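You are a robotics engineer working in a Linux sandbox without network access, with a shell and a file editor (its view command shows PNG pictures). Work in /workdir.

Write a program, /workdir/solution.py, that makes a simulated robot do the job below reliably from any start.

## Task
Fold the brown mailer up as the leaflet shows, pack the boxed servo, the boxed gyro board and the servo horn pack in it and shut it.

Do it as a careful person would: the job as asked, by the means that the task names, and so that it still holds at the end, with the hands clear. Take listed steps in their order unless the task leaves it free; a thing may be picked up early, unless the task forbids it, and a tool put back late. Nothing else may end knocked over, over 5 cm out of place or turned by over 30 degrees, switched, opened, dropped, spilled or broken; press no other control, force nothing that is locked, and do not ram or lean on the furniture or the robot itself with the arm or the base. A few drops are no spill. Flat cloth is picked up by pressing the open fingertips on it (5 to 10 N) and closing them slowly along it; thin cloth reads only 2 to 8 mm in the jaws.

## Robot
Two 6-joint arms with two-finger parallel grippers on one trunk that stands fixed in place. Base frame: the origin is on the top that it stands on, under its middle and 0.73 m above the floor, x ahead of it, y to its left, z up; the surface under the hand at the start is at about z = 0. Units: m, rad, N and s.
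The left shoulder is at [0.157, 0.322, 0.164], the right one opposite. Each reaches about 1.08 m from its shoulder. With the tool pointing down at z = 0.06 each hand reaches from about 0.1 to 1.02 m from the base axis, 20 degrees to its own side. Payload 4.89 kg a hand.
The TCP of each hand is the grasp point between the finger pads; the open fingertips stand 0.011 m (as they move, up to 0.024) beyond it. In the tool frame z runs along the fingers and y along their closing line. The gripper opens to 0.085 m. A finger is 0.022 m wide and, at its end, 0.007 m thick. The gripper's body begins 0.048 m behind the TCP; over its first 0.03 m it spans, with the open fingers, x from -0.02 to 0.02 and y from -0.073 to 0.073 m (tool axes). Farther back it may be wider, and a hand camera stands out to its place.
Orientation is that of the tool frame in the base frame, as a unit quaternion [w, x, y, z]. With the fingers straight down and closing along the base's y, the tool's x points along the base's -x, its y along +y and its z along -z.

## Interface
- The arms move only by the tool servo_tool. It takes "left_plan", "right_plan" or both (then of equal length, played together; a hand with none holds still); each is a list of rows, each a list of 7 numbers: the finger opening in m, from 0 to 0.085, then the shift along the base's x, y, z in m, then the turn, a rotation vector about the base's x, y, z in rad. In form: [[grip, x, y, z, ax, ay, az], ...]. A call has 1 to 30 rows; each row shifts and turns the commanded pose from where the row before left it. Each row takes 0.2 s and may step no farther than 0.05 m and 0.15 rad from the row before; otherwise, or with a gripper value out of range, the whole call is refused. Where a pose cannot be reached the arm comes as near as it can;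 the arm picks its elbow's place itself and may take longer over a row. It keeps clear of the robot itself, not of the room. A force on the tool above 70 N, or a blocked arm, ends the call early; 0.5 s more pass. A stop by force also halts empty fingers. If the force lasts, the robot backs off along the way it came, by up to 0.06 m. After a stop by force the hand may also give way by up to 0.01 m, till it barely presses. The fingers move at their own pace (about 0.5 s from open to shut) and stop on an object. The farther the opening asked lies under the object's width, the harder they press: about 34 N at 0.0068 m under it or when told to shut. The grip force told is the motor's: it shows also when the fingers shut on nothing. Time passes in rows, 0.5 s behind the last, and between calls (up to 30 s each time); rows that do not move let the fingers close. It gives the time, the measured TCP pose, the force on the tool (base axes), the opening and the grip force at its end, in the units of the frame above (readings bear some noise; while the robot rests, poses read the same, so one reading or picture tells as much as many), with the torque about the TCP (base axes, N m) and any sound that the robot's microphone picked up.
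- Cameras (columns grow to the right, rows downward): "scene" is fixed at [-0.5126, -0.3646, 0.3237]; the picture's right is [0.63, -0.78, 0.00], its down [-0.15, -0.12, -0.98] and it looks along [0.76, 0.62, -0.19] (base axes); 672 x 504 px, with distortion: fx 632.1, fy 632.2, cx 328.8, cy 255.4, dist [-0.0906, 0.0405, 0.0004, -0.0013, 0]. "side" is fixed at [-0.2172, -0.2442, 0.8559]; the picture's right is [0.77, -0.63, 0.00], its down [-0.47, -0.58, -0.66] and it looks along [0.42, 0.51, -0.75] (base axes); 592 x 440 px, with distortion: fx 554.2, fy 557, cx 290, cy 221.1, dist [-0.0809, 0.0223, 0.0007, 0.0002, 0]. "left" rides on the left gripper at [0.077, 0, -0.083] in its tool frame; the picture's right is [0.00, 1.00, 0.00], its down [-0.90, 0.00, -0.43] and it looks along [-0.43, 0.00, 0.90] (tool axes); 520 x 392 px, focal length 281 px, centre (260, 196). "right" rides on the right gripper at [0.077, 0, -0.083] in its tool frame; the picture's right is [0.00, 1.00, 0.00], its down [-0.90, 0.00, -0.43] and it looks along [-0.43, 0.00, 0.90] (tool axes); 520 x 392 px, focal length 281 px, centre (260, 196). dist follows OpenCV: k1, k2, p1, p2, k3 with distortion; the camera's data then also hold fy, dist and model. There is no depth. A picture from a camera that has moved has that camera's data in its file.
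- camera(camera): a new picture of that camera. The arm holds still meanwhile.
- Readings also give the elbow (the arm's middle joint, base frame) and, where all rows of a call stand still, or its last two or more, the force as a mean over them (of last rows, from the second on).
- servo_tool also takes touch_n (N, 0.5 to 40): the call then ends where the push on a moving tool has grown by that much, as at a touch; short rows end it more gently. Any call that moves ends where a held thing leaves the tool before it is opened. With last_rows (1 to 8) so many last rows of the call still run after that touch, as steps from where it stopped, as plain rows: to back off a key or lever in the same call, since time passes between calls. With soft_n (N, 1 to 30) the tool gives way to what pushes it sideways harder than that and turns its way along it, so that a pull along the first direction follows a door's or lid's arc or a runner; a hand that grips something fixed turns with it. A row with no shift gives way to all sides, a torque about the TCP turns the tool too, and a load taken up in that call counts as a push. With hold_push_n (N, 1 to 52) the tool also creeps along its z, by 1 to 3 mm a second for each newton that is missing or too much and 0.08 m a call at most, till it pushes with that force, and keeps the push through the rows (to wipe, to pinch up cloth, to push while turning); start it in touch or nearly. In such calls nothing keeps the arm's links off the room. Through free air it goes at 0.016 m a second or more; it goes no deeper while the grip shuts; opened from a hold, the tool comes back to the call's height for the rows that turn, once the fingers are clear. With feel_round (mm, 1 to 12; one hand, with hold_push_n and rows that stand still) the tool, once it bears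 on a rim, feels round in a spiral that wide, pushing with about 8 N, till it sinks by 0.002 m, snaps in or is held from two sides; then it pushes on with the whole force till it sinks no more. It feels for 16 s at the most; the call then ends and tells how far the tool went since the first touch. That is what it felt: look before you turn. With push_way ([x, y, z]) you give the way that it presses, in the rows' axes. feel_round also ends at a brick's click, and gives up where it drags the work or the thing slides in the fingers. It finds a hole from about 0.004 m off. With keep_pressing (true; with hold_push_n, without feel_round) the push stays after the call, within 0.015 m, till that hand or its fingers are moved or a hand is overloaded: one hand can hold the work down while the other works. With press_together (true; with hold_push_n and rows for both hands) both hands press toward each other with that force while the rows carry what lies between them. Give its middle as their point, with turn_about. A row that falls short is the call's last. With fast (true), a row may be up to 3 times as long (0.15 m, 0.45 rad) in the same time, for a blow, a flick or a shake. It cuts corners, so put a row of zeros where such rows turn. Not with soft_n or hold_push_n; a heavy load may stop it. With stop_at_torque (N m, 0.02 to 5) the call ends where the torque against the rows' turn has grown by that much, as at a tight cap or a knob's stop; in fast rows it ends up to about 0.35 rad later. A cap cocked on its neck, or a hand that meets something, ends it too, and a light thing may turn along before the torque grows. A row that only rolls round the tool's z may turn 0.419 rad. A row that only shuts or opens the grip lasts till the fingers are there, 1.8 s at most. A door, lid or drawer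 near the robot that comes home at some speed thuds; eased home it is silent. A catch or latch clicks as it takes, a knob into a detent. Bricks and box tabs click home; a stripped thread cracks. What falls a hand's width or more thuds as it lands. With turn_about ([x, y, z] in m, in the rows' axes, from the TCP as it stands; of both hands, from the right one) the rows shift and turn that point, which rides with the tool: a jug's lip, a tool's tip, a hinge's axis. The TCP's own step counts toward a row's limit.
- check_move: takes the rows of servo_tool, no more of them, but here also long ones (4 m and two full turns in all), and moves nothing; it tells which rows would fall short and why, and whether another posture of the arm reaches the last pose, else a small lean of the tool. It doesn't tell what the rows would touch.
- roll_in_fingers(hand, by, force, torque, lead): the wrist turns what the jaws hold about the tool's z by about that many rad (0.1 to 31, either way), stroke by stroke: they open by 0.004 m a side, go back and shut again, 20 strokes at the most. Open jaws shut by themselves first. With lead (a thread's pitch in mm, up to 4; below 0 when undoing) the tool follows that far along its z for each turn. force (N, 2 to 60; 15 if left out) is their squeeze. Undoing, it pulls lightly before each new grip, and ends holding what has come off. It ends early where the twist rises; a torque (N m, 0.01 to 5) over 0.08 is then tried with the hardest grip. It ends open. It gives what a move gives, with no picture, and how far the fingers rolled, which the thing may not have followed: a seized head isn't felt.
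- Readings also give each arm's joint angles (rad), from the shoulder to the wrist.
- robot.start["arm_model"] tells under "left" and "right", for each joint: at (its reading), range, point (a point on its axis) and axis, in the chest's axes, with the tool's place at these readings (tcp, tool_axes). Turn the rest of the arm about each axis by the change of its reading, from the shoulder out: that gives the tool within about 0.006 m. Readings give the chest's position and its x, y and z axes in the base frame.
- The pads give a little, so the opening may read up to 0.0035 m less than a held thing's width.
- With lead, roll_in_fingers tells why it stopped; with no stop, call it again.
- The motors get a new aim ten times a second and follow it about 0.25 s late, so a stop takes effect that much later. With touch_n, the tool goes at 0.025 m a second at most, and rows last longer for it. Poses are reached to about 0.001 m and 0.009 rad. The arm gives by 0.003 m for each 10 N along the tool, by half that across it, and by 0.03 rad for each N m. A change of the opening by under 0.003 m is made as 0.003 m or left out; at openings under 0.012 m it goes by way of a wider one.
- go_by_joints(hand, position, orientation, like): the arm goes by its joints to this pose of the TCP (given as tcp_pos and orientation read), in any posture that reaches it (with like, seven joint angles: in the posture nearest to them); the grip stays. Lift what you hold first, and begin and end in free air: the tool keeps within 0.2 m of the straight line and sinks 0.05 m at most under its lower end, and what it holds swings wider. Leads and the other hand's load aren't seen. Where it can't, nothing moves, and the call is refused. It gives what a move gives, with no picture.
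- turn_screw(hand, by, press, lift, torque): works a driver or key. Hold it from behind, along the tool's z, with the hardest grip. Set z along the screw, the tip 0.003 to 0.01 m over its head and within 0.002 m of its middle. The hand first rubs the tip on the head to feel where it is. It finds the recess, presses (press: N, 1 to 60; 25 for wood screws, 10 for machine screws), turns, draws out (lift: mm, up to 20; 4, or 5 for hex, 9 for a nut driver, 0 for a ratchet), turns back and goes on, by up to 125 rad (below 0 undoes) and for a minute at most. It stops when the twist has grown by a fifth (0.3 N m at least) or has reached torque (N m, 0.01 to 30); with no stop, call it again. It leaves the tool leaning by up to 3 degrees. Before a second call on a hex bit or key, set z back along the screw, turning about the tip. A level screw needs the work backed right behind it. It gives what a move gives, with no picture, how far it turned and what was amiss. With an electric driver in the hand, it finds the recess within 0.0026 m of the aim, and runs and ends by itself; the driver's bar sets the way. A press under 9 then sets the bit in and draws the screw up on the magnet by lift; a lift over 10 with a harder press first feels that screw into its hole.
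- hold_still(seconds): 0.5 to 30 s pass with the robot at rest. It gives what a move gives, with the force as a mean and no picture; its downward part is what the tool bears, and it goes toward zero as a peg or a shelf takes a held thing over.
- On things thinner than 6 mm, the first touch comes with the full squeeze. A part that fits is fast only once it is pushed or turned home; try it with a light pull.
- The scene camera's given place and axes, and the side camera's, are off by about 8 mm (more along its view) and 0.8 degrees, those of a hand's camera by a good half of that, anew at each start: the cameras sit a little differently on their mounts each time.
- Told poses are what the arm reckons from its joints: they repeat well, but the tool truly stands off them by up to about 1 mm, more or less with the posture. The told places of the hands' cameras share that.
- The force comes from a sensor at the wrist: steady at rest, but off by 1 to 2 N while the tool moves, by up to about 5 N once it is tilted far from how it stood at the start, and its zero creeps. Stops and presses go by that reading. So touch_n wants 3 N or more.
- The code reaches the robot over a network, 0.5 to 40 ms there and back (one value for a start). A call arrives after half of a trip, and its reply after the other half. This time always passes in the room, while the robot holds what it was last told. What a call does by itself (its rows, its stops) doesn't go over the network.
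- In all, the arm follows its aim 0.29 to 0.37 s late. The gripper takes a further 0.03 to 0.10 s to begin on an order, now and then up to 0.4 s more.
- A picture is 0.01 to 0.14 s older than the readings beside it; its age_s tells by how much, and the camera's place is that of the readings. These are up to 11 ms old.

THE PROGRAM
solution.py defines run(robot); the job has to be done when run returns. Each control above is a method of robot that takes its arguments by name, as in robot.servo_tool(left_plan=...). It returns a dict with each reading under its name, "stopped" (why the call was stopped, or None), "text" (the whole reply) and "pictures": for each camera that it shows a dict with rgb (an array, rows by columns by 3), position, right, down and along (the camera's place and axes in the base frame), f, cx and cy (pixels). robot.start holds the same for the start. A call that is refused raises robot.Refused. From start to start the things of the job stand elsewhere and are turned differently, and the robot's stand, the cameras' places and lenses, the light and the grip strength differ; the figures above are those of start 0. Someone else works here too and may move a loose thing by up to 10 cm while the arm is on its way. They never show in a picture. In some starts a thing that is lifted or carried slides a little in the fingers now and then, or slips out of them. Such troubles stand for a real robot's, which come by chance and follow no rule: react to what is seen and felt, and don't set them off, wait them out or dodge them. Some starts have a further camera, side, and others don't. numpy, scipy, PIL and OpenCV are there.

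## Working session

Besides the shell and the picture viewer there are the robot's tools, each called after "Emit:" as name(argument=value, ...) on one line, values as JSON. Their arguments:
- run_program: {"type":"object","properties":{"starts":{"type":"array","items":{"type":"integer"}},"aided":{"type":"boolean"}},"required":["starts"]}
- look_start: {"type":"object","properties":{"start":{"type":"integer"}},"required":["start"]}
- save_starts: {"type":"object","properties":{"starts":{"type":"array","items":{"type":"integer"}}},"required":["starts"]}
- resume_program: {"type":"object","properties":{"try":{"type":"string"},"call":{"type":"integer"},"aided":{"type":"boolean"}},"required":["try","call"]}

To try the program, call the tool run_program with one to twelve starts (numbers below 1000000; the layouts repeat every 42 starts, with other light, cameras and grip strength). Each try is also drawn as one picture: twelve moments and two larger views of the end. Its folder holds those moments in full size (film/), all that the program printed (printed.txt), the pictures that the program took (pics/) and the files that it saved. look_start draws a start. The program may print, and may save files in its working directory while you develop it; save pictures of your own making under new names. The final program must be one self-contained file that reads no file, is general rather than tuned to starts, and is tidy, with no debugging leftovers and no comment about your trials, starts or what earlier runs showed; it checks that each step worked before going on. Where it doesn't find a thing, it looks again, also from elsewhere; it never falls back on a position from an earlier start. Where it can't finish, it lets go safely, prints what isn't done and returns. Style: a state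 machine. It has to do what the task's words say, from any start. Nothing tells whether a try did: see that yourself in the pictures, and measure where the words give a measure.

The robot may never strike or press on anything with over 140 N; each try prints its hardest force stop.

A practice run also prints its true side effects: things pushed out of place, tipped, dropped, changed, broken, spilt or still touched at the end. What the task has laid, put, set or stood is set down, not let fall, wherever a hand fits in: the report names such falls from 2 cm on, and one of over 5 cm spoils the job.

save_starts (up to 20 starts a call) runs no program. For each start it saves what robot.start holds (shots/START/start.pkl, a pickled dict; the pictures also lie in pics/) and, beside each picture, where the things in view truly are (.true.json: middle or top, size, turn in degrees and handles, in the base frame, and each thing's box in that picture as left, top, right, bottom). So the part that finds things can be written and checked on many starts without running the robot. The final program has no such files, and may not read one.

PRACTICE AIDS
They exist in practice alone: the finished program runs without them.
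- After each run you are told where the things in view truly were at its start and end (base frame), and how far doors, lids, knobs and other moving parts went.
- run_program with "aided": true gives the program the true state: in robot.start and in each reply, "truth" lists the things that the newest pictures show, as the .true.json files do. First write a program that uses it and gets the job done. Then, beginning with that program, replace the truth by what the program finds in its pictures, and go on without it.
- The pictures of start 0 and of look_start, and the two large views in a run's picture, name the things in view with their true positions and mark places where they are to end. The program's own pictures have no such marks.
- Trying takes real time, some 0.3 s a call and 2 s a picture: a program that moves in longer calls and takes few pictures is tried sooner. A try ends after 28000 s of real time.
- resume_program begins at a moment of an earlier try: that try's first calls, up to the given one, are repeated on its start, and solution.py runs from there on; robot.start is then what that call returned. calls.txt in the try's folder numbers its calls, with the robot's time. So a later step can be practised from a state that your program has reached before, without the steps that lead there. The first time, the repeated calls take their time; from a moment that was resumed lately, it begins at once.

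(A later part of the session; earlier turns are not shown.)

```bash
cd /workdir; cat parts/p6_room.py parts/p8_eyes.py parts/p9_work.py
```

```text
# ---------------------------------------------------------------- the table and what stands on it

FLOOR_WARMTH = 0.14
TABLE_BACK = -0.05
GRAIN = 0.02


def table_grey(pictures):
    """The table's colour in these pictures of one camera: the least warm of the common colours before the robot."""
    shades = []
    for picture in pictures:
        spots = picture.ground(picture.pixels[::4, ::4])
        near = (np.abs(spots[..., 0] - 0.18) < 0.16) & (np.abs(spots[..., 1]) < 0.48) & (picture.clear[::4, ::4] > 0)
        shades.append(picture.shade[::4, ::4][near])
    shades = np.vstack(shades)
    shades -= shades.mean(1, keepdims=True)
    warmth = shades[:, 0] - shades[:, 2]
    return np.median(shades[np.abs(warmth - np.percentile(warmth, 15)) < 0.12], axis=0)


def table_bounds(pictures, mailer):
    """The corners of the table top, within the arms' room: it ends where the warmer floor shows."""
    xs, ys = (np.arange(low, high, 0.005) for low, high in zip(ROOM_LOW, ROOM_HIGH))
    grid = np.dstack([*np.meshgrid(xs, ys, indexing="ij"), np.zeros((len(xs), len(ys)))])
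    floor, seen = np.zeros(grid.shape[:2]), np.zeros(grid.shape[:2])
    for picture in pictures:
        pixels = picture.project(grid)
        shown = picture.shows(pixels) & (sample(cv2.dilate(Model(mailer).silhouette(picture), np.ones((9, 9))), pixels) == 0)
        floor += shown * (sample(cv2.GaussianBlur(picture.warm, (0, 0), 1), pixels) > FLOOR_WARMTH)
        seen += shown

    def ends(places, floor, seen, middle):
        gone = (seen.sum(1) > 15) & (floor.sum(1) > 0.6 * seen.sum(1))
        return max([places[0], *places[gone & (places < -middle)]]), min([places[-1], *places[gone & (places > middle)]])

    back, front = ends(xs - 0.12, floor[:, np.abs(ys) < 0.45], seen[:, np.abs(ys) < 0.45], 0.15)
    rows = (xs > 0.05) & (xs < min(front + 0.1, 0.35))
    right, left = ends(ys, floor[rows].T, seen[rows].T, 0.45)
    return np.array([max(back + 0.12, TABLE_BACK), right]), np.array([front + 0.12, left])


def texture(picture):
    return picture.grey - cv2.GaussianBlur(picture.grey, (0, 0), 2.5)


def standing_points(first, second):
    """Points on things that stand up from the table, from two pictures taken a little apart."""
    here, there = texture(first), texture(second)
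    corners = np.float32([[100, 100], [400, 100], [400, 300], [100, 300]])

    def mean(image):
        return cv2.blur(image, (11, 11))

    def likeness(height):
        warp = cv2.getPerspectiveTransform(np.float32(second.project(first.ground(corners, height))), corners)
        moved, clear = (cv2.warpPerspective(image, warp, here.shape[::-1]) for image in (there, second.clear))
        both = cv2.erode(first.clear * clear, np.ones((11, 11)))
        return both * mean(here * moved) / np.sqrt((mean(here ** 2) + GRAIN ** 2) * (mean(moved ** 2) + GRAIN ** 2))

    heights = first.eye[2] * (1 - 1 / np.arange(0.92, 2.3, 0.025))
    scores = np.array([likeness(height) for height in heights])
    best, top = scores.argmax(0), scores.max(0)
    rival = np.where(np.abs(np.arange(len(heights))[:, None, None] - best) > 3, scores, 0).max(0)
    standing = (top > 0.7) & (top > rival + 0.15) & (heights[best] > 0.035) & (best < len(heights) - 1)
    return first.ground(first.pixels[standing], heights[best[standing], None])


def obstacle_cloud(points):
    """Thins the points out, drops strays, and carries each down to the table; low ones get a skirt."""
    cells, counts = np.unique(np.round(points / 0.015), axis=0, return_counts=True)
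    cells = cells[counts >= 8] * 0.015
    if len(cells):
        cells = cells[cKDTree(cells).query_ball_point(cells, 0.04, return_length=True) >= 8]
    columns = [cells * [1, 1, share] for share in np.linspace(0, 1, 14)]
    skirts = [cells[cells[:, 2] < 0.05] * [1, 1, 0] + 0.022 * heading(angle) for angle in np.arange(8) * np.pi / 4]
    return thinned(np.vstack(columns + skirts + [FAR_AWAY]), 0.0075)


# ---------------------------------------------------------------- finding the parts

BEARINGS = np.array([heading(angle)[:2] for angle in np.arange(24) * np.pi / 12])


def find_parts(picture, name, floor=0.0):
    """Every patch of this part's colour that has its shape, as (misfit in metres, part)."""
    size, (first_hue, last_hue) = PARTS[name]
    strength, hue = cv2.cartToPolar(picture.warm, 3 * picture.green, angleInDegrees=True)
    strength *= (hue > first_hue) & (hue < last_hue) & (picture.shade.max(2) > np.log(20))
    count, labels = cv2.connectedComponents(np.uint8(strength > 0.17))
    scale = picture.focal / (picture.eye[2] - floor)
    areas = np.bincount(labels[strength > 0.45], minlength=count) / scale ** 2
    found = []
    for label in np.flatnonzero((areas > 0.0002) & (areas < 0.008)):
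        pixels = picture.pixels[labels == label]
        if not picture.shows(pixels[:, None] + 2 * BEARINGS[::6]).all():
            continue
        extent = (pixels @ BEARINGS.T).max(0)

        def misses(values):
            corners = picture.project(Part(name, values[:2], values[2], floor).cloud())
            return np.append((corners @ BEARINGS.T).max(0) + values[3] - extent, 2 * values[3])

        middle = picture.ground(pixels.mean(0), floor + size[2] * MM)
        fit = min((least_squares(misses, [*middle[:2], yaw, 0.0], x_scale=[0.01, 0.01, 0.3, 3]) for yaw in (0, 0.8, 1.6, 2.4)),
                  key=lambda result: result.cost)
        far = np.linalg.norm(middle - picture.eye)
        found.append((np.sqrt(np.mean(fit.fun ** 2)) * far / picture.focal, Part(name, fit.x[:2], fit.x[2], floor)))
    return found


# ---------------------------------------------------------------- looking

SURVEY = [("right", (0.24, -0.62)), ("right", (0.22, -0.2)), ("right", (0.48, -0.05)),
          ("left", (0.48, 0.33)), ("left", (0.24, 0.5)), ("left", (0.22, 0.12))]
SURVEY_HEIGHT, CLEAR_HEIGHT = 0.58, 0.35
FROM_ABOVE = [(0, 0), (9, 0), (9, 90), (9, 180), (9, 270)]
FROM_AROUND = [(25, bearing) for bearing in range(0, 360, 45)]
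UNSEEN_ROOF = np.array([(x, y, 0.28) for x in np.arange(-0.3, 0.7, 0.04) for y in np.arange(-0.9, 0.9, 0.04) if not -0.2 < x < 0.42])
PATCH = lifted(list(itertools.product(np.linspace(-1, 1, 7), repeat=2)), 0.0)
PART_MISFIT = 0.006


class Eyes:
    """Takes pictures with the hands' cameras and chooses where from."""

    def __init__(self, arms):
        self.arms = arms
        self.mounts = {hand: np.zeros(6) for hand in HANDS}
        self.greys = {}

    def take(self, hand):
        data = self.arms.robot.camera(camera=hand)["pictures"][hand]
        picture = Picture(hand, data, np.vstack([self.arms.body(name).whole for name in HANDS] + [POLE]))
        picture.mount(self.mounts[hand])
        if hand in self.greys:
            picture.balance(self.greys[hand])
        return picture

    def best_view(self, neighbours, points, distance, slants, cloud):
        """(share of the points in sight, hand, pose) of the best view by one of the hands, each beside its neighbour."""
        target = (points.min(0) + points.max(0)) / 2
        best = (-np.inf, 0.0, None, None)
        for hand, neighbour in neighbours.items():
            opening = self.arms.opening(hand)
            space = Surroundings(hand, opening, neighbour, cloud, 0.03)
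            for pose in view_poses(target, distance, slants):
                joints = solve_joints(hand, pose)
                if joints is None:
                    continue
                shapes = np.vstack([Body(hand, joints, opening).whole, neighbour.whole, POLE])
                share = in_view(camera_pose(pose), points, shapes).mean()
                score = share - 0.1 * np.linalg.norm((joints - self.arms.joints(hand)) * JOINT_WEIGHT)
                if score > best[0] and space.room(joints) > 0.005:
                    best = score, share, hand, pose
        return best[1:]

    def settle_colours(self, pictures):
        self.greys = {hand: table_grey([picture for picture in pictures if picture.hand == hand]) for hand in HANDS}
        for picture in pictures:
            picture.balance(self.greys[picture.hand])

    def find_blank(self, pictures):
        """The flat mailer in pictures of the whole table, or None; it also shows how the cameras sit."""
        spots = np.vstack([picture.ground(picture.pixels[::4, ::4])[(picture.card[::4, ::4] > 0.8) & (picture.clear[::4, ::4] > 0)]
                           for picture in pictures])
        spots = thinned(spots[(np.abs(spots[:, 0] - 0.25) < 0.3) & (np.abs(spots[:, 1]) < 0.9)], 0.01)
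        for _ in range(3):
            if len(spots) < 100:
                break
            crowds = cKDTree(spots).query_ball_point(spots, 0.16, return_length=True)
            rough = search_mailer(pictures, Mailer(spots[crowds.argmax()], 0), 0.14, range(0, 360, 6))
            blank, agreement = fit_outline(pictures, rough)
            if agreement > 0.45:
                return fit_outline(pictures, blank, (4, 2.5, 2.5), mounts=self.mounts)[0]
            spots = spots[np.linalg.norm(spots - spots[crowds.argmax()], axis=1) > 0.2]
        return None


def best_part(pictures, name, scene, near=None):
    """The best sighting of a part on the table in the pictures, or None."""
    found = [(misfit + (0.01 * np.linalg.norm(part.centre - near.centre) if near else 0), part)
             for picture in pictures for misfit, part in find_parts(picture, name)
             if misfit < PART_MISFIT and scene.inset(part.centre) > -0.01]
    if not found:
        return None
    part = min(found, key=lambda sighting: sighting[0])[1]
    return Part(name, part.centre, near.yaw + wrap(2 * (part.yaw - near.yaw)) / 2) if near else part


# ---------------------------------------------------------------- working

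SKIMMING = 0.001


class Worker:
    """Carries strokes out, moves the mailer and the parts about, and keeps the scene up to date."""

    def __init__(self, robot):
        self.arms = Arms(robot)
        self.eyes = Eyes(self.arms)
        self.scene = None
        self.holder, self.hold = None, None
        self.carrier, self.load = None, None
        self.trails = {hand: [] for hand in HANDS}
        self.rests = {hand: 0 for hand in HANDS}

    # moving

    def cloud(self):
        return self.scene.cloud() if self.scene else UNSEEN_ROOF

    def travel(self, hand, pose):
        self.trails[hand] = []
        for _ in range(3):
            arrived = self.arms.travel(hand, pose, self.cloud(), 0.035 if hand == self.carrier else 0.02)
            self.check_load()
            if arrived:
                return
        raise Trouble(f"the {hand} hand did not get to its place")

    def retire(self, hand):
        pose = skeleton(hand, RESTS[self.rests[hand]])[0]
        if self.arms.miss(hand, pose) > 0.01:
            self.travel(hand, pose)

    def make_way(self, fit):
        self.rests[other(fit.hand)] = fit.rest

    def go(self, hand, pose, opening=None):
        """Takes a hand to a pose, with the other one out of the way unless it holds the mailer."""
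        if self.holder != other(hand):
            self.retire(other(hand))
        if opening is not None:
            self.arms.grip[hand] = opening
        self.travel(hand, pose)

    def through(self, hand, keys, step, **options):
        """Goes through (pose, opening) keys; card that slips off the fingers on the way is no reason to stop."""
        self.trails[hand] += keys
        for _ in range(8):
            poses, openings = zip(*keys)
            if self.arms.follow(hand, poses, step, None if hand == self.carrier else openings, **options):
                return
            self.check_load()
            if "left the tool" not in self.arms.reading["stopped"]:
                break
            reached = np.argmin([self.arms.miss(hand, pose) + abs(self.arms.opening(hand) - opening) for pose, opening in keys])
            keys = keys[min(reached + 1, len(keys) - 1):]
        misses = [self.arms.miss(hand, pose) for pose, _ in self.trails[hand]]
        del self.trails[hand][max(1, int(np.argmin(misses))):]
        raise Trouble(f"the {hand} hand was stopped")

    def play(self, hand, keys, step=0.02, frame=None, shift=0.0, **options):
        placed = [((frame or self.scene.mailer).place(pose), opening) for pose, opening, _ in keys]
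        self.through(hand, [((place + shift, axes), opening) for (place, axes), opening in placed], step, **options)

    def feel_down(self, hand, depth, force=4):
        if self.arms.shift(hand, -depth * UP, 0.002, touch_n=force):
            raise Trouble(f"the {hand} hand felt nothing under it")

    def approach(self, hand, stroke):
        """Comes to the start of a stroke on the mailer, with a last glance at it on the way."""
        pose, opening, _ = stroke.parts["come"][0]
        self.go(hand, self.scene.mailer.place(pose), None if hand == self.carrier else opening)
        self.glance(hand)
        self.play(hand, stroke.parts["come"])

    def leave(self, hand, stroke):
        self.play(hand, stroke.parts["leave"], 0.025)
        self.trails[hand] = []

    def back_out(self):
        """Puts down what is carried, and takes both hands out of the mailer the way they went in."""
        if self.carrier:
            self.put_aside()
        for hand in sorted(HANDS, key=lambda name: name == self.holder):
            if hand == self.holder:
                self.release()
            elif self.trails[hand]:
                poses, openings = zip(*self.trails[hand][::-1])
                self.trails[hand], self.arms.aim[hand] = [], self.arms.pose(hand)
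                self.arms.follow(hand, poses, 0.012, openings)

    # looking

    def view(self, points, distance, slants, hands=HANDS):
        """A picture of the points from the best free place, or None."""
        if self.holder:
            neighbours = {other(self.holder): self.arms.body(self.holder)}
            share, hand, pose = self.eyes.best_view(neighbours, points, distance, slants, self.cloud())
            if share < 0.8:
                self.release()
        if not self.holder:
            neighbours = {hand: RESTING[other(hand)][self.rests[other(hand)]] for hand in hands}
            share, hand, pose = self.eyes.best_view(neighbours, points, distance, slants, self.cloud())
        if hand is None:
            return None
        self.go(hand, pose)
        return self.eyes.take(hand)

    def survey(self, slants):
        """Finds the table, what stands on it, the flat mailer and the parts."""
        for hand in HANDS:
            self.arms.shift(hand, max(0.0, CLEAR_HEIGHT - self.arms.aim[hand][0][2]) * UP, 0.045)
        pairs = []
        for hand, spot in SURVEY:
            first = self.view(np.array([*spot, 0.0]) + 0.28 * PATCH, SURVEY_HEIGHT, slants, (hand,))
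            if first:
                place, axes = self.arms.aim[hand]
                self.arms.follow(hand, [(place + [-0.035, 0.035, 0], axes)] * 2, 0.03)
                pairs.append((first, self.eyes.take(hand)))
        pictures = [picture for pair in pairs for picture in pair]
        self.eyes.settle_colours(pictures)
        blank = self.eyes.find_blank(pictures)
        if blank is None:
            raise Trouble("the mailer is not in sight")
        standing = np.vstack([standing_points(*pair) for pair in pairs])
        table = Scene(table_bounds(pictures[::2], blank), FAR_AWAY, blank)
        parts = {name: part for name in PARTS for part in [best_part(pictures, name, table)] if part}
        known = cKDTree(np.vstack([blank.cloud()] + [part.cloud() for part in parts.values()])[:, :2])
        standing = standing[(standing[:, 2] > 0.07) | (known.query(standing[:, :2])[0] > 0.015)]
        self.scene = Scene((table.low, table.high), obstacle_cloud(standing), blank)
        self.scene.parts = parts

    def glance(self, hand):
        """Corrects the mailer's place by a picture from where the hand is."""
        expected = self.scene.mailer
        found, agreement = fit_outline([self.eyes.take(hand)], expected, (14, 6, 3))
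        if agreement > 0.5 and found.apart(expected) < 0.008:
            self.scene.mailer = found

    def look(self, **expected):
        """Measures where the mailer lies, and the folds that should have come to these angles."""
        mailer = self.scene.mailer = Mailer(self.scene.mailer.centre, self.scene.mailer.yaw, self.scene.mailer.folds | expected)
        picture = self.view(mailer.cloud()[::8], 0.42, FROM_ABOVE)
        rough = mailer
        if not any(mailer.folds.values()):
            rough = search_mailer([picture], mailer, 0.06, range(-28, 29, 4))
        self.scene.mailer, agreement = fit_outline([picture], rough, (14, 6, 3), tuple(expected))

    def find_part(self, name):
        """Looks for a part where it was last, and then all over the table."""
        last = self.scene.parts.pop(name, None)
        spots = [(last.centre[:2], 0.4)] if last else []
        spots += [(spot, 0.5) for _, spot in SURVEY]
        for slants in (FROM_ABOVE, FROM_AROUND):
            for spot, distance in spots:
                picture = self.view(np.array([*spot, 0.0]) + 0.4 * distance * PATCH, distance, slants)
                part = picture and best_part([picture], name, self.scene, last)
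                if part:
                    self.scene.parts[name] = part
                    return part
        raise Trouble(f"the {name} is not in sight")

    # holding and moving the mailer

    def take_hold(self, hand, hold):
        if (hand, hold.spot) == (self.holder, self.hold and self.hold.spot):
            return
        self.release()
        self.approach(hand, hold)
        self.holder, self.hold = hand, hold
        if "press" in hold.notes:
            self.arms.shift(hand, -0.02 * UP, 0.004, touch_n=5)
            self.arms.stand(hand, 6, hold_push_n=hold.notes["press"], keep_pressing=True, push_way=[0, 0, -1])
            held = self.arms.force(hand)[2] > 0.5 * hold.notes["press"]
        else:
            self.arms.set_grip(hand, 0.0, 3)
            held = 0.0012 < self.arms.opening(hand) < 0.006
        if not held:
            raise Trouble("the mailer is not held")

    def release(self):
        if self.holder:
            hand, keys = self.holder, self.hold.parts["come"]
            self.holder, self.hold = None, None
            self.arms.set_grip(hand, keys[0][1], 3)
            self.play(hand, keys[::-1], 0.03)
            self.trails[hand] = []

    def prepare(self, operation, *later):
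        """A fit for an operation, with the mailer moved to where there is one and the parts out of the way."""
        scene, fit = self.scene, None
        if self.holder:
            kept = [hold for hold in operation.holds if hold.spot == self.hold.spot]
            fit = kept and scene.fit(scene.mailer, Operation(operation.strokes, kept, (other(self.holder),)), 0.003)
        fit = fit or scene.fit(scene.mailer, operation)
        if not fit:
            self.carry(operation, *later)
            fit = scene.fit(scene.mailer, operation, -0.004)
            if not fit:
                raise NoWay("the arms have no room")
        self.clear_away(footprint(scene.mailer, fit, operation.card))
        if fit.hold:
            self.take_hold(other(fit.hand), fit.hold)
        else:
            self.release()
        self.make_way(fit)
        return fit

    def carry(self, *operations):
        """Slides the mailer, held by its front wall, to the nearest place that suits the operations."""
        self.release()
        for count in range(len(operations), 0, -1):
            for station in itertools.islice(self.scene.stations([Operation(carrying_strokes(self.scene.mailer.folds)), *operations[:count]], self.scene.mailer, 0.012), 6):
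                plan = self.scene.plan_carry(self.scene.mailer, station)
                if plan:
                    fit, places = plan
                    low = card_dots(station.folds)
                    self.clear_away(np.vstack([place.world(low[low[:, 2] < 30]) for place in places]))
                    self.make_way(fit)
                    self.take_hold(fit.hand, fit.stroke)
                    grip = fit.stroke.parts["hold"][0][0]
                    arrived = self.arms.follow(fit.hand, [place.place(grip) for place in places], 0.014)
                    stand = min(places, key=lambda place: self.arms.miss(fit.hand, place.place(grip)))
                    self.scene.mailer = Mailer(stand.centre, stand.yaw, self.scene.mailer.folds)
                    if not arrived or not self.arms.squeezes(fit.hand):
                        raise Trouble("the mailer did not come along")
                    self.release()
                    return
        raise NoWay("there is no place with room for the arms")

    def push_blank(self, fit):
        hand, stroke = fit.hand, fit.stroke
        self.make_way(fit)
        self.approach(hand, stroke)
        self.feel_down(hand, 0.016)
        keys = stroke.parts["push"]
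        table = self.arms.pose(hand)[0][2] - keys[0][0][0][2]
        self.arms.shift(hand, SKIMMING * UP)
        self.play(hand, keys, 0.01, shift=(table + SKIMMING) * UP)
        self.leave(hand, stroke)

    # handling the parts

    def clear_away(self, busy):
        """Parks the parts that lie in the way."""
        tree = cKDTree(busy[:, :2])
        for name, part in list(self.scene.parts.items()):
            if tree.query(part.cloud()[:, :2])[0].min() < 0.025:
                self.park(name, busy)

    def park(self, name, busy=FAR_AWAY):
        self.release()
        plan = self.scene.plan_parking(self.scene.parts[name], busy)
        if plan is None:
            raise NoWay(f"the {name} cannot be moved")
        grasp, *parking = plan
        self.pick(name, grasp)
        self.set_on_table(*parking)

    def pick(self, name, grasp):
        hand, keys, span = grasp.hand, grasp.stroke.parts["come"], grasp.stroke.notes["span"]
        expected = self.scene.parts[name]
        self.make_way(grasp)
        self.go(hand, expected.place(keys[0][0]), keys[0][1])
        part = best_part([self.eyes.take(hand)], name, self.scene, expected)
        if part is None or np.linalg.norm(part.centre - expected.centre) > 0.02:
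            self.find_part(name)
            raise Trouble(f"the {name} has been moved")
        self.scene.parts[name] = part
        if not self.scene.fit_grasp(part, [grasp.stroke], (hand,)):
            raise Trouble(f"the {name} lies out of this grasp's reach")
        self.play(hand, keys, frame=part)
        self.arms.set_grip(hand, span - 0.004, 4)
        if not self.arms.squeezes(hand) or abs(self.arms.opening(hand) - span) > 0.005:
            raise Trouble(f"the {name} is not in the fingers")
        self.carrier, self.load = hand, (name, grasp.stroke)
        del self.scene.parts[name]
        self.play(hand, keys[::-1], frame=part)
        self.check_load()

    def check_load(self):
        """Notes a part that has slipped out of the fingers as lying under the hand."""
        hand = self.carrier
        if hand and not self.arms.squeezes(hand):
            name = self.load[0]
            self.carrier, self.load, self.trails[hand] = None, None, self.trails[hand][:1]
            self.scene.parts[name] = Part(name, self.arms.tip(hand), 0.0)
            raise Trouble(f"the {name} has slipped out")

    def set_down(self, frame, keys, opening):
        """Lowers the carried part along the keys till it bears, and lets go of it."""
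        hand = self.carrier
        self.play(hand, keys, frame=frame)
        self.arms.shift(hand, -0.022 * UP, 0.002, touch_n=3)
        self.check_load()
        self.carrier, self.load = None, None
        self.arms.set_grip(hand, opening, 3)

    def set_on_table(self, place, fit):
        hand, (name, stroke) = self.carrier, self.load
        first, _, (last, opening, folds) = keys = stroke.parts["come"]
        self.make_way(fit)
        self.go(hand, place.place(first[0]))
        self.set_down(place, [first, ((last[0] + 0.012 * UP, last[1]), opening, folds)], opening)
        self.scene.parts[name] = place
        self.play(hand, keys[-2::-1], frame=place)
        self.trails[hand] = []

    def put_aside(self):
        """Sets the carried part down on the nearest free place of the table."""
        hand, (name, stroke) = self.carrier, self.load
        self.through(hand, self.trails[hand][:1] or [(self.arms.pose(hand), 0.0)], 0.012)
        parking = self.scene.free_place(Part(name, self.arms.tip(hand), 0.0), hand, stroke, FAR_AWAY)
        if parking is None:
            raise Trouble(f"there is no free place for the {name}")
        self.set_on_table(*parking)
```

```bash
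cd /workdir; cat parts/pa_job.py exp/aid.py
```

```text
# ---------------------------------------------------------------- the job

STANDING, SPLAYED = 72.0, -8.0
CREASE_TIME = 6.0
# Where each part is set down across the mailer, and where it is pushed to.
BERTHS = {"servo horn pack": (26, 51), "boxed gyro board": (-26, -50), "boxed servo": (1, 1)}
TRIES = 5


def ear_operation(folds, side, wall):
    strokes = back_ear_strokes if wall == "back" else front_ear_strokes
    return Operation(strokes(folds, side), front_holds(folds, side))


def side_operation(strokes, folds, side):
    return Operation(strokes(folds, side), front_holds(folds, side))


class Job(Worker):
    """A state machine: each state does one step, and what is then seen decides on the next state."""

    def __init__(self, robot):
        super().__init__(robot)
        self.locked, self.packed = set(), set()
        self.station = None
        self.pressed = self.upright = False
        self.tries = Counter()

    @property
    def folds(self):
        return self.scene.mailer.folds

    def next_state(self):
        """The first step that is not done, as its name and what it is about; None when all is done."""
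        if self.scene is None:
            return "search",
        folds = self.folds
        for name in PARTS:
            if name not in self.scene.parts and name not in self.packed:
                return "seek", name
        if folds["front"] < 55:
            return ("raise_front",) if self.blank_suits(self.scene.mailer, 0.002) else ("place_blank",)
        if folds["back"] < 62:
            return "raise_back",
        if not self.pressed:
            return "press_back",
        sides = sorted(SIDES, key=lambda side: -SIDES[side] * np.cos(self.scene.mailer.yaw))
        for side in sides:
            for wall in ("back", "front"):
                if folds[f"{side} {wall} ear"] < STANDING:
                    return "fold_ear", side, wall
        for side in sides:
            if side not in self.locked:
                if folds[side + " outer"] < 25:
                    return "lift_side", side
                return ("roll_side", side) if self.upright or self.locked else ("right_back", side)
        for name in BERTHS:
            if name not in self.packed:
                return "pack", name
        for side in sides:
            if folds[side + " wing"] < STANDING:
                return "fold_wing", side
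        if folds["lid"] < 86:
            return ("bend_flap",) if folds["flap"] < 25 else ("shut_lid",)
        return None

    def run(self):
        try:
            while state := self.next_state():
                self.tries[state] += 1
                if self.tries[state] > (30 if state[0] == "place_blank" else TRIES):
                    raise Trouble(f"{' '.join(state)} did not work")
                print(*state)
                try:
                    getattr(self, state[0])(*state[1:])
                except Trouble as trouble:
                    print(f"  {trouble}")
                    self.tries["no way", state] += isinstance(trouble, NoWay)
                    if self.tries["no way", state] > 1:
                        raise
                    self.recover()
            print("The mailer is packed and shut.")
        except Trouble as trouble:
            print(f"Not done: {trouble}.")
        self.back_out()
        for hand in HANDS:
            self.retire(hand)

    def recover(self):
        self.back_out()
        if self.scene:
            self.look()

    # states

    def search(self):
        self.survey(FROM_ABOVE if self.tries["search",] % 2 else FROM_AROUND)

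    def seek(self, name):
        self.find_part(name)

    def front_operation(self):
        return Operation(front_strokes(self.folds), base_holds(self.folds))

    @cached_property
    def back_stations(self):
        folds = self.folds | {"front": sprung_back(FRONT_TOP)}
        operations = [Operation(carrying_strokes(folds)), Operation(back_strokes(folds, FIRST_LIFT), side_holds(folds))]
        return list(itertools.islice(self.scene.stations(operations, Placed(BETWEEN_ARMS, self.scene.mailer.yaw), 0.03), 3))

    def blank_suits(self, blank, room=STATION_ROOM):
        """Whether the front wall can be raised there, and the mailer then be slid on by it to raise the back."""
        raised = Mailer(blank.centre, blank.yaw, {"front": sprung_back(FRONT_TOP)})
        return self.scene.fit(blank, self.front_operation(), room, room) and any(
            self.scene.plan_carry(raised, station) for station in self.back_stations)

    def place_blank(self):
        """One push of the flat blank toward a place where both arms have room to raise the front wall."""
        scene = self.scene
        stations = filter(self.blank_suits, scene.stations([self.front_operation()], scene.mailer, 0.04))
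        for station in itertools.chain(filter(None, [self.station]), itertools.islice(stations, 4)):
            plan = scene.plan_pushes(station, self.blank_suits)
            if plan:
                break
        else:
            raise NoWay("the blank cannot be pushed to a place with room for the arms")
        self.station = station
        self.clear_away(np.vstack([footprint(places[0], fit) for fit, places in plan]
                                  + [place.world(FLAT_CARD) for _, places in plan for place in places]))
        fit, places = plan[0]
        self.push_blank(fit)
        scene.mailer = places[-1]
        self.look()

    def crease(self, fit, step=0.008, seconds=CREASE_TIME):
        """Folds a panel beyond its place, keeps it there a while so that the crease sets, and lets it come back."""
        self.play(fit.hand, fit.stroke.parts["fold"], step)
        self.arms.wait(seconds)
        self.play(fit.hand, fit.stroke.parts["back"])
        self.leave(fit.hand, fit.stroke)
        return {name: angle for name, angle in fit.stroke.parts["leave"][-1][2].items() if angle != fit.stroke.folds[name]}

    def raise_panel(self, fit, force):
        """Finds a flat panel's edge by touch, works the fingers under it and folds it up."""
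        hand, stroke, mailer = fit.hand, fit.stroke, self.scene.mailer
        self.approach(hand, stroke)
        if "walk" in stroke.parts:
            self.feel_down(hand, 0.016)
            inward = mailer.axes @ stroke.notes["inward"]
            self.arms.stand(hand, 16, hold_push_n=force, push_way=inward.tolist())
            offset = self.arms.pose(hand)[0] - self.scene.mailer.place(stroke.parts["felt"][0][0])[0]
            if abs(offset @ inward) > 0.007:
                raise Trouble("the card's edge was not felt")
            self.play(hand, stroke.parts["walk"], shift=offset)
        return self.crease(fit)

    def raise_front(self):
        expected = self.raise_panel(self.prepare(self.front_operation()), 10)
        self.release()
        self.look(**expected, **{side + " front ear": SPLAYED for side in SIDES})

    def raise_back(self):
        """Raises the back wall by the flap's edge; where the arms lack room to do it at once, in two goes."""
        folds = self.folds
        operation = Operation(back_strokes(folds, BACK_LIFT), side_holds(folds))
        if folds["back"] < 30 and not self.scene.fit(self.scene.mailer, operation):
            operation = Operation(back_strokes(folds, FIRST_LIFT), side_holds(folds))
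        expected = self.raise_panel(self.prepare(operation), 9)
        self.look(**expected, lid=2.0)

    def press_back(self):
        fit = self.prepare(Operation(back_press_strokes(self.folds, 14), side_holds(self.folds)))
        self.approach(fit.hand, fit.stroke)
        self.look(**self.crease(fit, 0.006), **{side + " back ear": SPLAYED for side in SIDES})
        self.pressed = True

    def fold_ear(self, side, wall):
        later = [ear_operation(self.folds | {side + " back ear": 95}, side, "front")] if wall == "back" else []
        fit = self.prepare(ear_operation(self.folds, side, wall), *later)
        self.approach(fit.hand, fit.stroke)
        self.look(**self.crease(fit, 0.006))

    def lift_side(self, side):
        lifted_folds = self.folds | {side + " outer": 40}
        fit = self.prepare(side_operation(lift_strokes, self.folds, side), side_operation(roll_strokes, lifted_folds, side),
                           side_operation(upright_strokes, lifted_folds, side))
        self.look(**self.raise_panel(fit, 7))

    def right_back(self, side):
        righting, rolling = (side_operation(strokes, self.folds, side) for strokes in (upright_strokes, roll_strokes))
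        if not self.scene.fit(self.scene.mailer, rolling, 0.002):
            self.carry(rolling, righting)
        fit = self.prepare(righting, rolling)
        self.approach(fit.hand, fit.stroke)
        expected = self.crease(fit, 0.006, 2)
        self.upright = True
        self.look(**expected)

    def roll_side(self, side):
        """Rolls the inner wall over the ears, draws it down till its tabs click, and presses it home."""
        fit = self.prepare(side_operation(roll_strokes, self.folds, side))
        hand, stroke, arms = fit.hand, fit.stroke, self.arms
        self.approach(hand, stroke)
        clicks = arms.clicks
        self.play(hand, stroke.parts["fold"], 0.008)
        self.play(hand, stroke.parts["shut"], 0.005)
        arms.set_grip(hand, 0.0, 3)
        for _ in range(3):
            arms.set_grip(hand, PINCH_OPEN, 3)
            self.play(hand, stroke.parts["leave"][:1], 0.004, shift=0.003 * UP)
            arms.set_grip(hand, 0.007, 3)
            for _ in range(4):
                if arms.clicks < clicks + 2:
                    arms.shift(hand, -0.003 * UP, 0.001)
            if arms.clicks >= clicks + 2:
                break
        arms.set_grip(hand, PINCH_OPEN, 3)
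        self.leave(hand, stroke)
        self.play(hand, stroke.parts["seat"], 0.01)
        arms.shift(hand, -0.016 * UP, 0.002, touch_n=4)
        arms.stand(hand, 8, hold_push_n=18, push_way=[0, 0, -1])
        arms.shift(hand, 0.05 * UP)
        self.trails[hand] = []
        if arms.clicks > clicks:
            self.locked.add(side)
        self.scene.mailer.folds.update({name: 90.0 for name in (*side_panels(side), side + " front ear", side + " back ear", "front", "back")})
        self.look()

    def pack(self, name):
        scene = self.scene
        hands = [hand for hand in HANDS if scene.fit_grasp(scene.parts[name], packing_grasps(name), (hand,))]
        if not hands:
            self.park(name)
            return
        fit = self.prepare(Operation(packing_strokes(self.folds, name, *BERTHS[name]), hands=hands))
        grasp = scene.fit_grasp(scene.parts[name], packing_grasps(name), (fit.hand,))
        if not grasp:
            raise Trouble(f"the {name} is out of reach")
        self.pick(name, grasp)
        hand, keys = fit.hand, fit.stroke.parts
        self.make_way(fit)
        self.go(hand, scene.mailer.place(keys["come"][0][0]))
        self.glance(hand)
        self.set_down(scene.mailer, keys["come"][:-1], keys["leave"][0][1])
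        if "push" in keys:
            self.play(hand, keys["leave"][:1])
            self.play(hand, keys["push"][:1], 0.01)
            self.play(hand, keys["push"][1:], 0.008)
            self.trails[hand] = []
        else:
            self.leave(hand, fit.stroke)
        self.packed.add(name)
        self.look()

    def fold_wing(self, side):
        fit = self.prepare(side_operation(wing_strokes, self.folds, side))
        self.approach(fit.hand, fit.stroke)
        self.look(**self.crease(fit))

    def bend_flap(self):
        holds = top_holds(self.folds)
        fit = self.prepare(Operation(flap_strokes(self.folds), holds), Operation(lid_strokes(self.folds | {"flap": 40}), holds))
        self.approach(fit.hand, fit.stroke)
        self.arms.set_grip(fit.hand, fit.stroke.parts["fold"][0][1], 3)
        self.look(flap=self.crease(fit, seconds=3)["flap"])

    def shut_lid(self):
        fit = self.prepare(Operation(lid_strokes(self.folds), top_holds(self.folds)))
        hand, keys = fit.hand, fit.stroke.parts
        self.approach(hand, fit.stroke)
        self.play(hand, keys["fold"] + keys["back"], 0.006)
        self.play(hand, keys["shut"], 0.005)
        self.arms.shift(hand, -0.008 * UP, 0.002, touch_n=6)
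        self.leave(hand, fit.stroke)
        self.release()
        self.look(lid=90.0, flap=90.0)


def run(robot):
    Job(robot).run()


# ---- development helpers
import pickle, os, time, traceback
np.set_printoptions(suppress=True, legacy='1.25')
CHEAT, EXTRA, RESUME, STOP, TROUBLES = True, True, None, None, 2
def truth_of(res):
    t = res.get('truth') or []; t = t['things'] if isinstance(t, dict) else t
    return {x['name'].replace('brown mailer ', ''): x for x in t}
def short(n): return n.replace('front wall','front').replace('back wall','back').replace('tuck flap','flap').replace('outer wall','outer').replace('inner wall','inner').replace('wall top','top').replace('lid wing','wing')
def abbr(n): return ''.join(w[0] for w in n.split()).upper() if ' ' in n else n
def notes(r): return [l[:110] for l in r['text'].split('\n') if l and not l.startswith(('t:', 'left_', 'right_', 'chest', 'left joints', 'right joints', 'stops so far'))]
def ps(m): return f'({m.centre[0]:.3f},{m.centre[1]:.3f},{m.yaw/DEG%360:.1f})'
def true_mailer(t):
    f = {short(k): v['now'] for k, v in t.items() if 'now' in v and short(k) in PANELS}; pose = None
    for k in ('front wall', 'back wall'):
        if k in t:
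            a = np.array(t[k]['axis']); yaw = np.arctan2(a[1], a[0]) + (np.pi if k == 'front wall' else 0)
            pose = (np.array(t[k]['pivot']) + turn(yaw * UP)[:, 1] * (0.0565 if k == 'front wall' else -0.0565), yaw)
    if 'brown mailer' in t: pose = (t['brown mailer']['centre'], t['brown mailer']['yaw'] * DEG)
    return pose, f
class Spy:
    def __init__(s, robot): s.robot = robot; s.start = robot.start; s.last = None; s.n = 0
    def __getattr__(s, name):
        def call(**k):
            r = s.last = getattr(s.robot, name)(**k); s.n += 1
            if name != 'camera' and ((r['stopped'] and 'touch_n' not in k) or 'heard' in r['text']): print(f'    #{s.n} t={r["t"]}', notes(r))
            return r
        return call
class DevJob(Job):
    def __init__(s, robot):
        s.spy = Spy(robot); Job.__init__(s, s.spy); s.tag = ''; s.t = {}; s.log = []; s.k = 0; take = s.eyes.take
        def logged(hand):
            p = take(hand); r = s.spy.last; t = truth_of(r); s.t.update(t); m = s.scene and s.scene.mailer
            d = {k: v for k, v in r['pictures'][hand].items() if k != 'rgb'}
            s.log.append(dict(hand=hand, data=d, png=cv2.imencode('.png', p.rgb)[1], joints={h: s.arms.joints(h) for h in HANDS}, opening={h: s.arms.opening(h) for h in HANDS},
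                              truth=t, tag=s.tag, state=s.now, n=s.spy.n, belief=m and (m.centre, m.yaw, dict(m.folds)), mounts=dict(s.eyes.mounts), greys=dict(s.eyes.greys)))
            return p
        s.eyes.take = logged; s.now = None; s.cpu = time.process_time()
    def flush(s):
        if s.log: pickle.dump(s.log, open(f'log_{s.k:03d}.pkl', 'wb')); s.log = []
    def next_state(s):
        s.flush(); s.k += 1; sc = s.scene
        pickle.dump(dict(scene=sc and ((sc.low, sc.high), sc.obstacles, (sc.mailer.centre, sc.mailer.yaw, sc.mailer.folds), {n: (p.centre, p.yaw) for n, p in sc.parts.items()}),
                         locked=s.locked, packed=s.packed, upright=s.upright, pressed=s.pressed, mounts=s.eyes.mounts, greys=s.eyes.greys, grip=s.arms.grip, holder=s.holder,
                         hold=s.hold and (s.hold.folds, s.hold.touches, s.hold.notes, s.hold.parts)), open(f'state_{s.spy.n:04d}.pkl', 'wb'))
        s.now = Job.next_state(s)
        print(f'== #{s.spy.n} t={s.arms.reading["t"]:.0f} cpu={time.process_time() - s.cpu:.0f} {time.strftime("%H:%M:%S")}', end=' ')
        if STOP and s.now and s.now[0] == STOP: raise Trouble('dev stop')
        return s.now
    def recover(s):
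        s.troubles = getattr(s, 'troubles', 0) + 1
        if s.troubles > TROUBLES: raise Trouble('dev stop: troubles')
        Job.recover(s)
    def resume(s, path):
        d = pickle.load(open(path, 'rb')); b, o, m, parts = d['scene']
        s.scene = Scene(b, o, Mailer(*m)); s.scene.parts = {n: Part(n, *v) for n, v in parts.items()}
        s.locked, s.packed, s.upright, s.eyes.mounts, s.eyes.greys, s.arms.grip, s.holder = (d[k] for k in ('locked', 'packed', 'upright', 'mounts', 'greys', 'grip', 'holder'))
        s.pressed = d.get('pressed', False)
        if d['hold']: f, t, n, p = d['hold']; s.hold = Stroke(f, t, **n); s.hold.parts = p
    def compare(s, tag, folds=False):
        pose, f = true_mailer(s.t); m = s.scene.mailer
        if pose is None: print('   ', tag, 'no truth'); return None
        e = Mailer(*pose, m.folds | f); d = e.local(m.centre); tilt = s.t.get('brown mailer', {}).get('tilt')
        if folds or e.apart(m) > 0.0025:
            print('   ', tag, ps(e), f'err {d[0]:.1f},{d[1]:.1f},{wrap(m.yaw - e.yaw) / DEG:.1f}', f'tilt {tilt}' if tilt else '',
                  ' '.join(f'{abbr(k)}={v:.0f}({m.folds[k]:.0f})' for k, v in sorted(f.items()) if abs(v - m.folds[k]) > 2.5) if folds else '')
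        return e
    def survey(s, slants):
        s.tag = 'survey'; Job.survey(s, slants); s.compare('survey', True); sc = s.scene
        print('    table', np.round([*sc.low, *sc.high], 2), 'obstacles', len(sc.obstacles), np.round([*sc.obstacles[:-1].min(0, initial=9), *sc.obstacles[:-1].max(0, initial=-9)], 2),
              {n[-5:]: (round(np.linalg.norm(p.centre[:2] - s.t[n]['centre'][:2]) * 1000), round(wrap(2 * (p.yaw - s.t[n]['yaw'] * DEG)) / 2 / DEG)) for n, p in sc.parts.items() if n in s.t})
    def glance(s, hand):
        s.tag = 'glance'; s.t = {}; Job.glance(s, hand); e = s.compare('glance'); s.tag = ''
        if CHEAT and e and e.apart(s.scene.mailer) > 0.004: s.scene.mailer = Mailer(e.centre, e.yaw, s.scene.mailer.folds); print('    CHEAT')
    def look(s, **expected):
        s.tag = 'look'; s.t = {}; Job.look(s, **expected); m = s.scene.mailer
        if EXTRA and expected:
            s.tag = 'extra'; cloud = m.cloud()[::8]
            for bearings in ((45, 135), (225, 315)):
                s.view(cloud, 0.42, [(35, m.yaw / DEG + b + d) for b in bearings for d in (-20, 0, 20)])
        e = s.compare('look', True); s.tag = ''
        if CHEAT and e:
            keep = {k: v for k, v in e.folds.items() if abs(v) > 4 and (m.folds[k] != 0 or k in expected)}
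            if e.apart(m) > 0.004: print('    CHEAT')
            else: e = m
            s.scene.mailer = Mailer(e.centre, e.yaw, m.folds | keep)
    def prepare(s, op, *l):
        f = Job.prepare(s, op, *l); print(f'    fit {f.hand[0]}{op.strokes.index(f.stroke)} hold {[h.spot for h in op.holds].index(f.hold.spot) if f.hold else None} room {f.room * 1000:.0f} #{s.spy.n}'); return f
    def carry(s, *ops):
        Job.carry(s, *ops); print(f'    carried to {ps(s.scene.mailer)} #{s.spy.n}')
    def park(s, name, busy=FAR_AWAY):
        s.tag = 'park'; Job.park(s, name, busy); print(f'    parked {name[-5:]} {ps(s.scene.parts[name])} #{s.spy.n}')
    def push_blank(s, fit):
        print('    push', fit.hand, np.round(fit.stroke.parts['push'][0][0][0][:2] * 1000), '->', np.round(fit.stroke.parts['push'][-1][0][0][:2] * 1000)); Job.push_blank(s, fit)
    def place_blank(s):
        look = s.look
        def told(**k): print('    predicted', ps(s.scene.mailer), 'station', ps(s.station)); look(**k)
        s.look = told
        try: Job.place_blank(s)
        finally: del s.look
def run(robot):
    job = DevJob(robot)
    if RESUME: job.resume(RESUME)
    try: job.run()
    except Exception: print(traceback.format_exc()[-900:])
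    job.flush(); print('calls', job.spy.n, 't', job.arms.reading['t'], 'cpu', round(time.process_time() - job.cpu))
```

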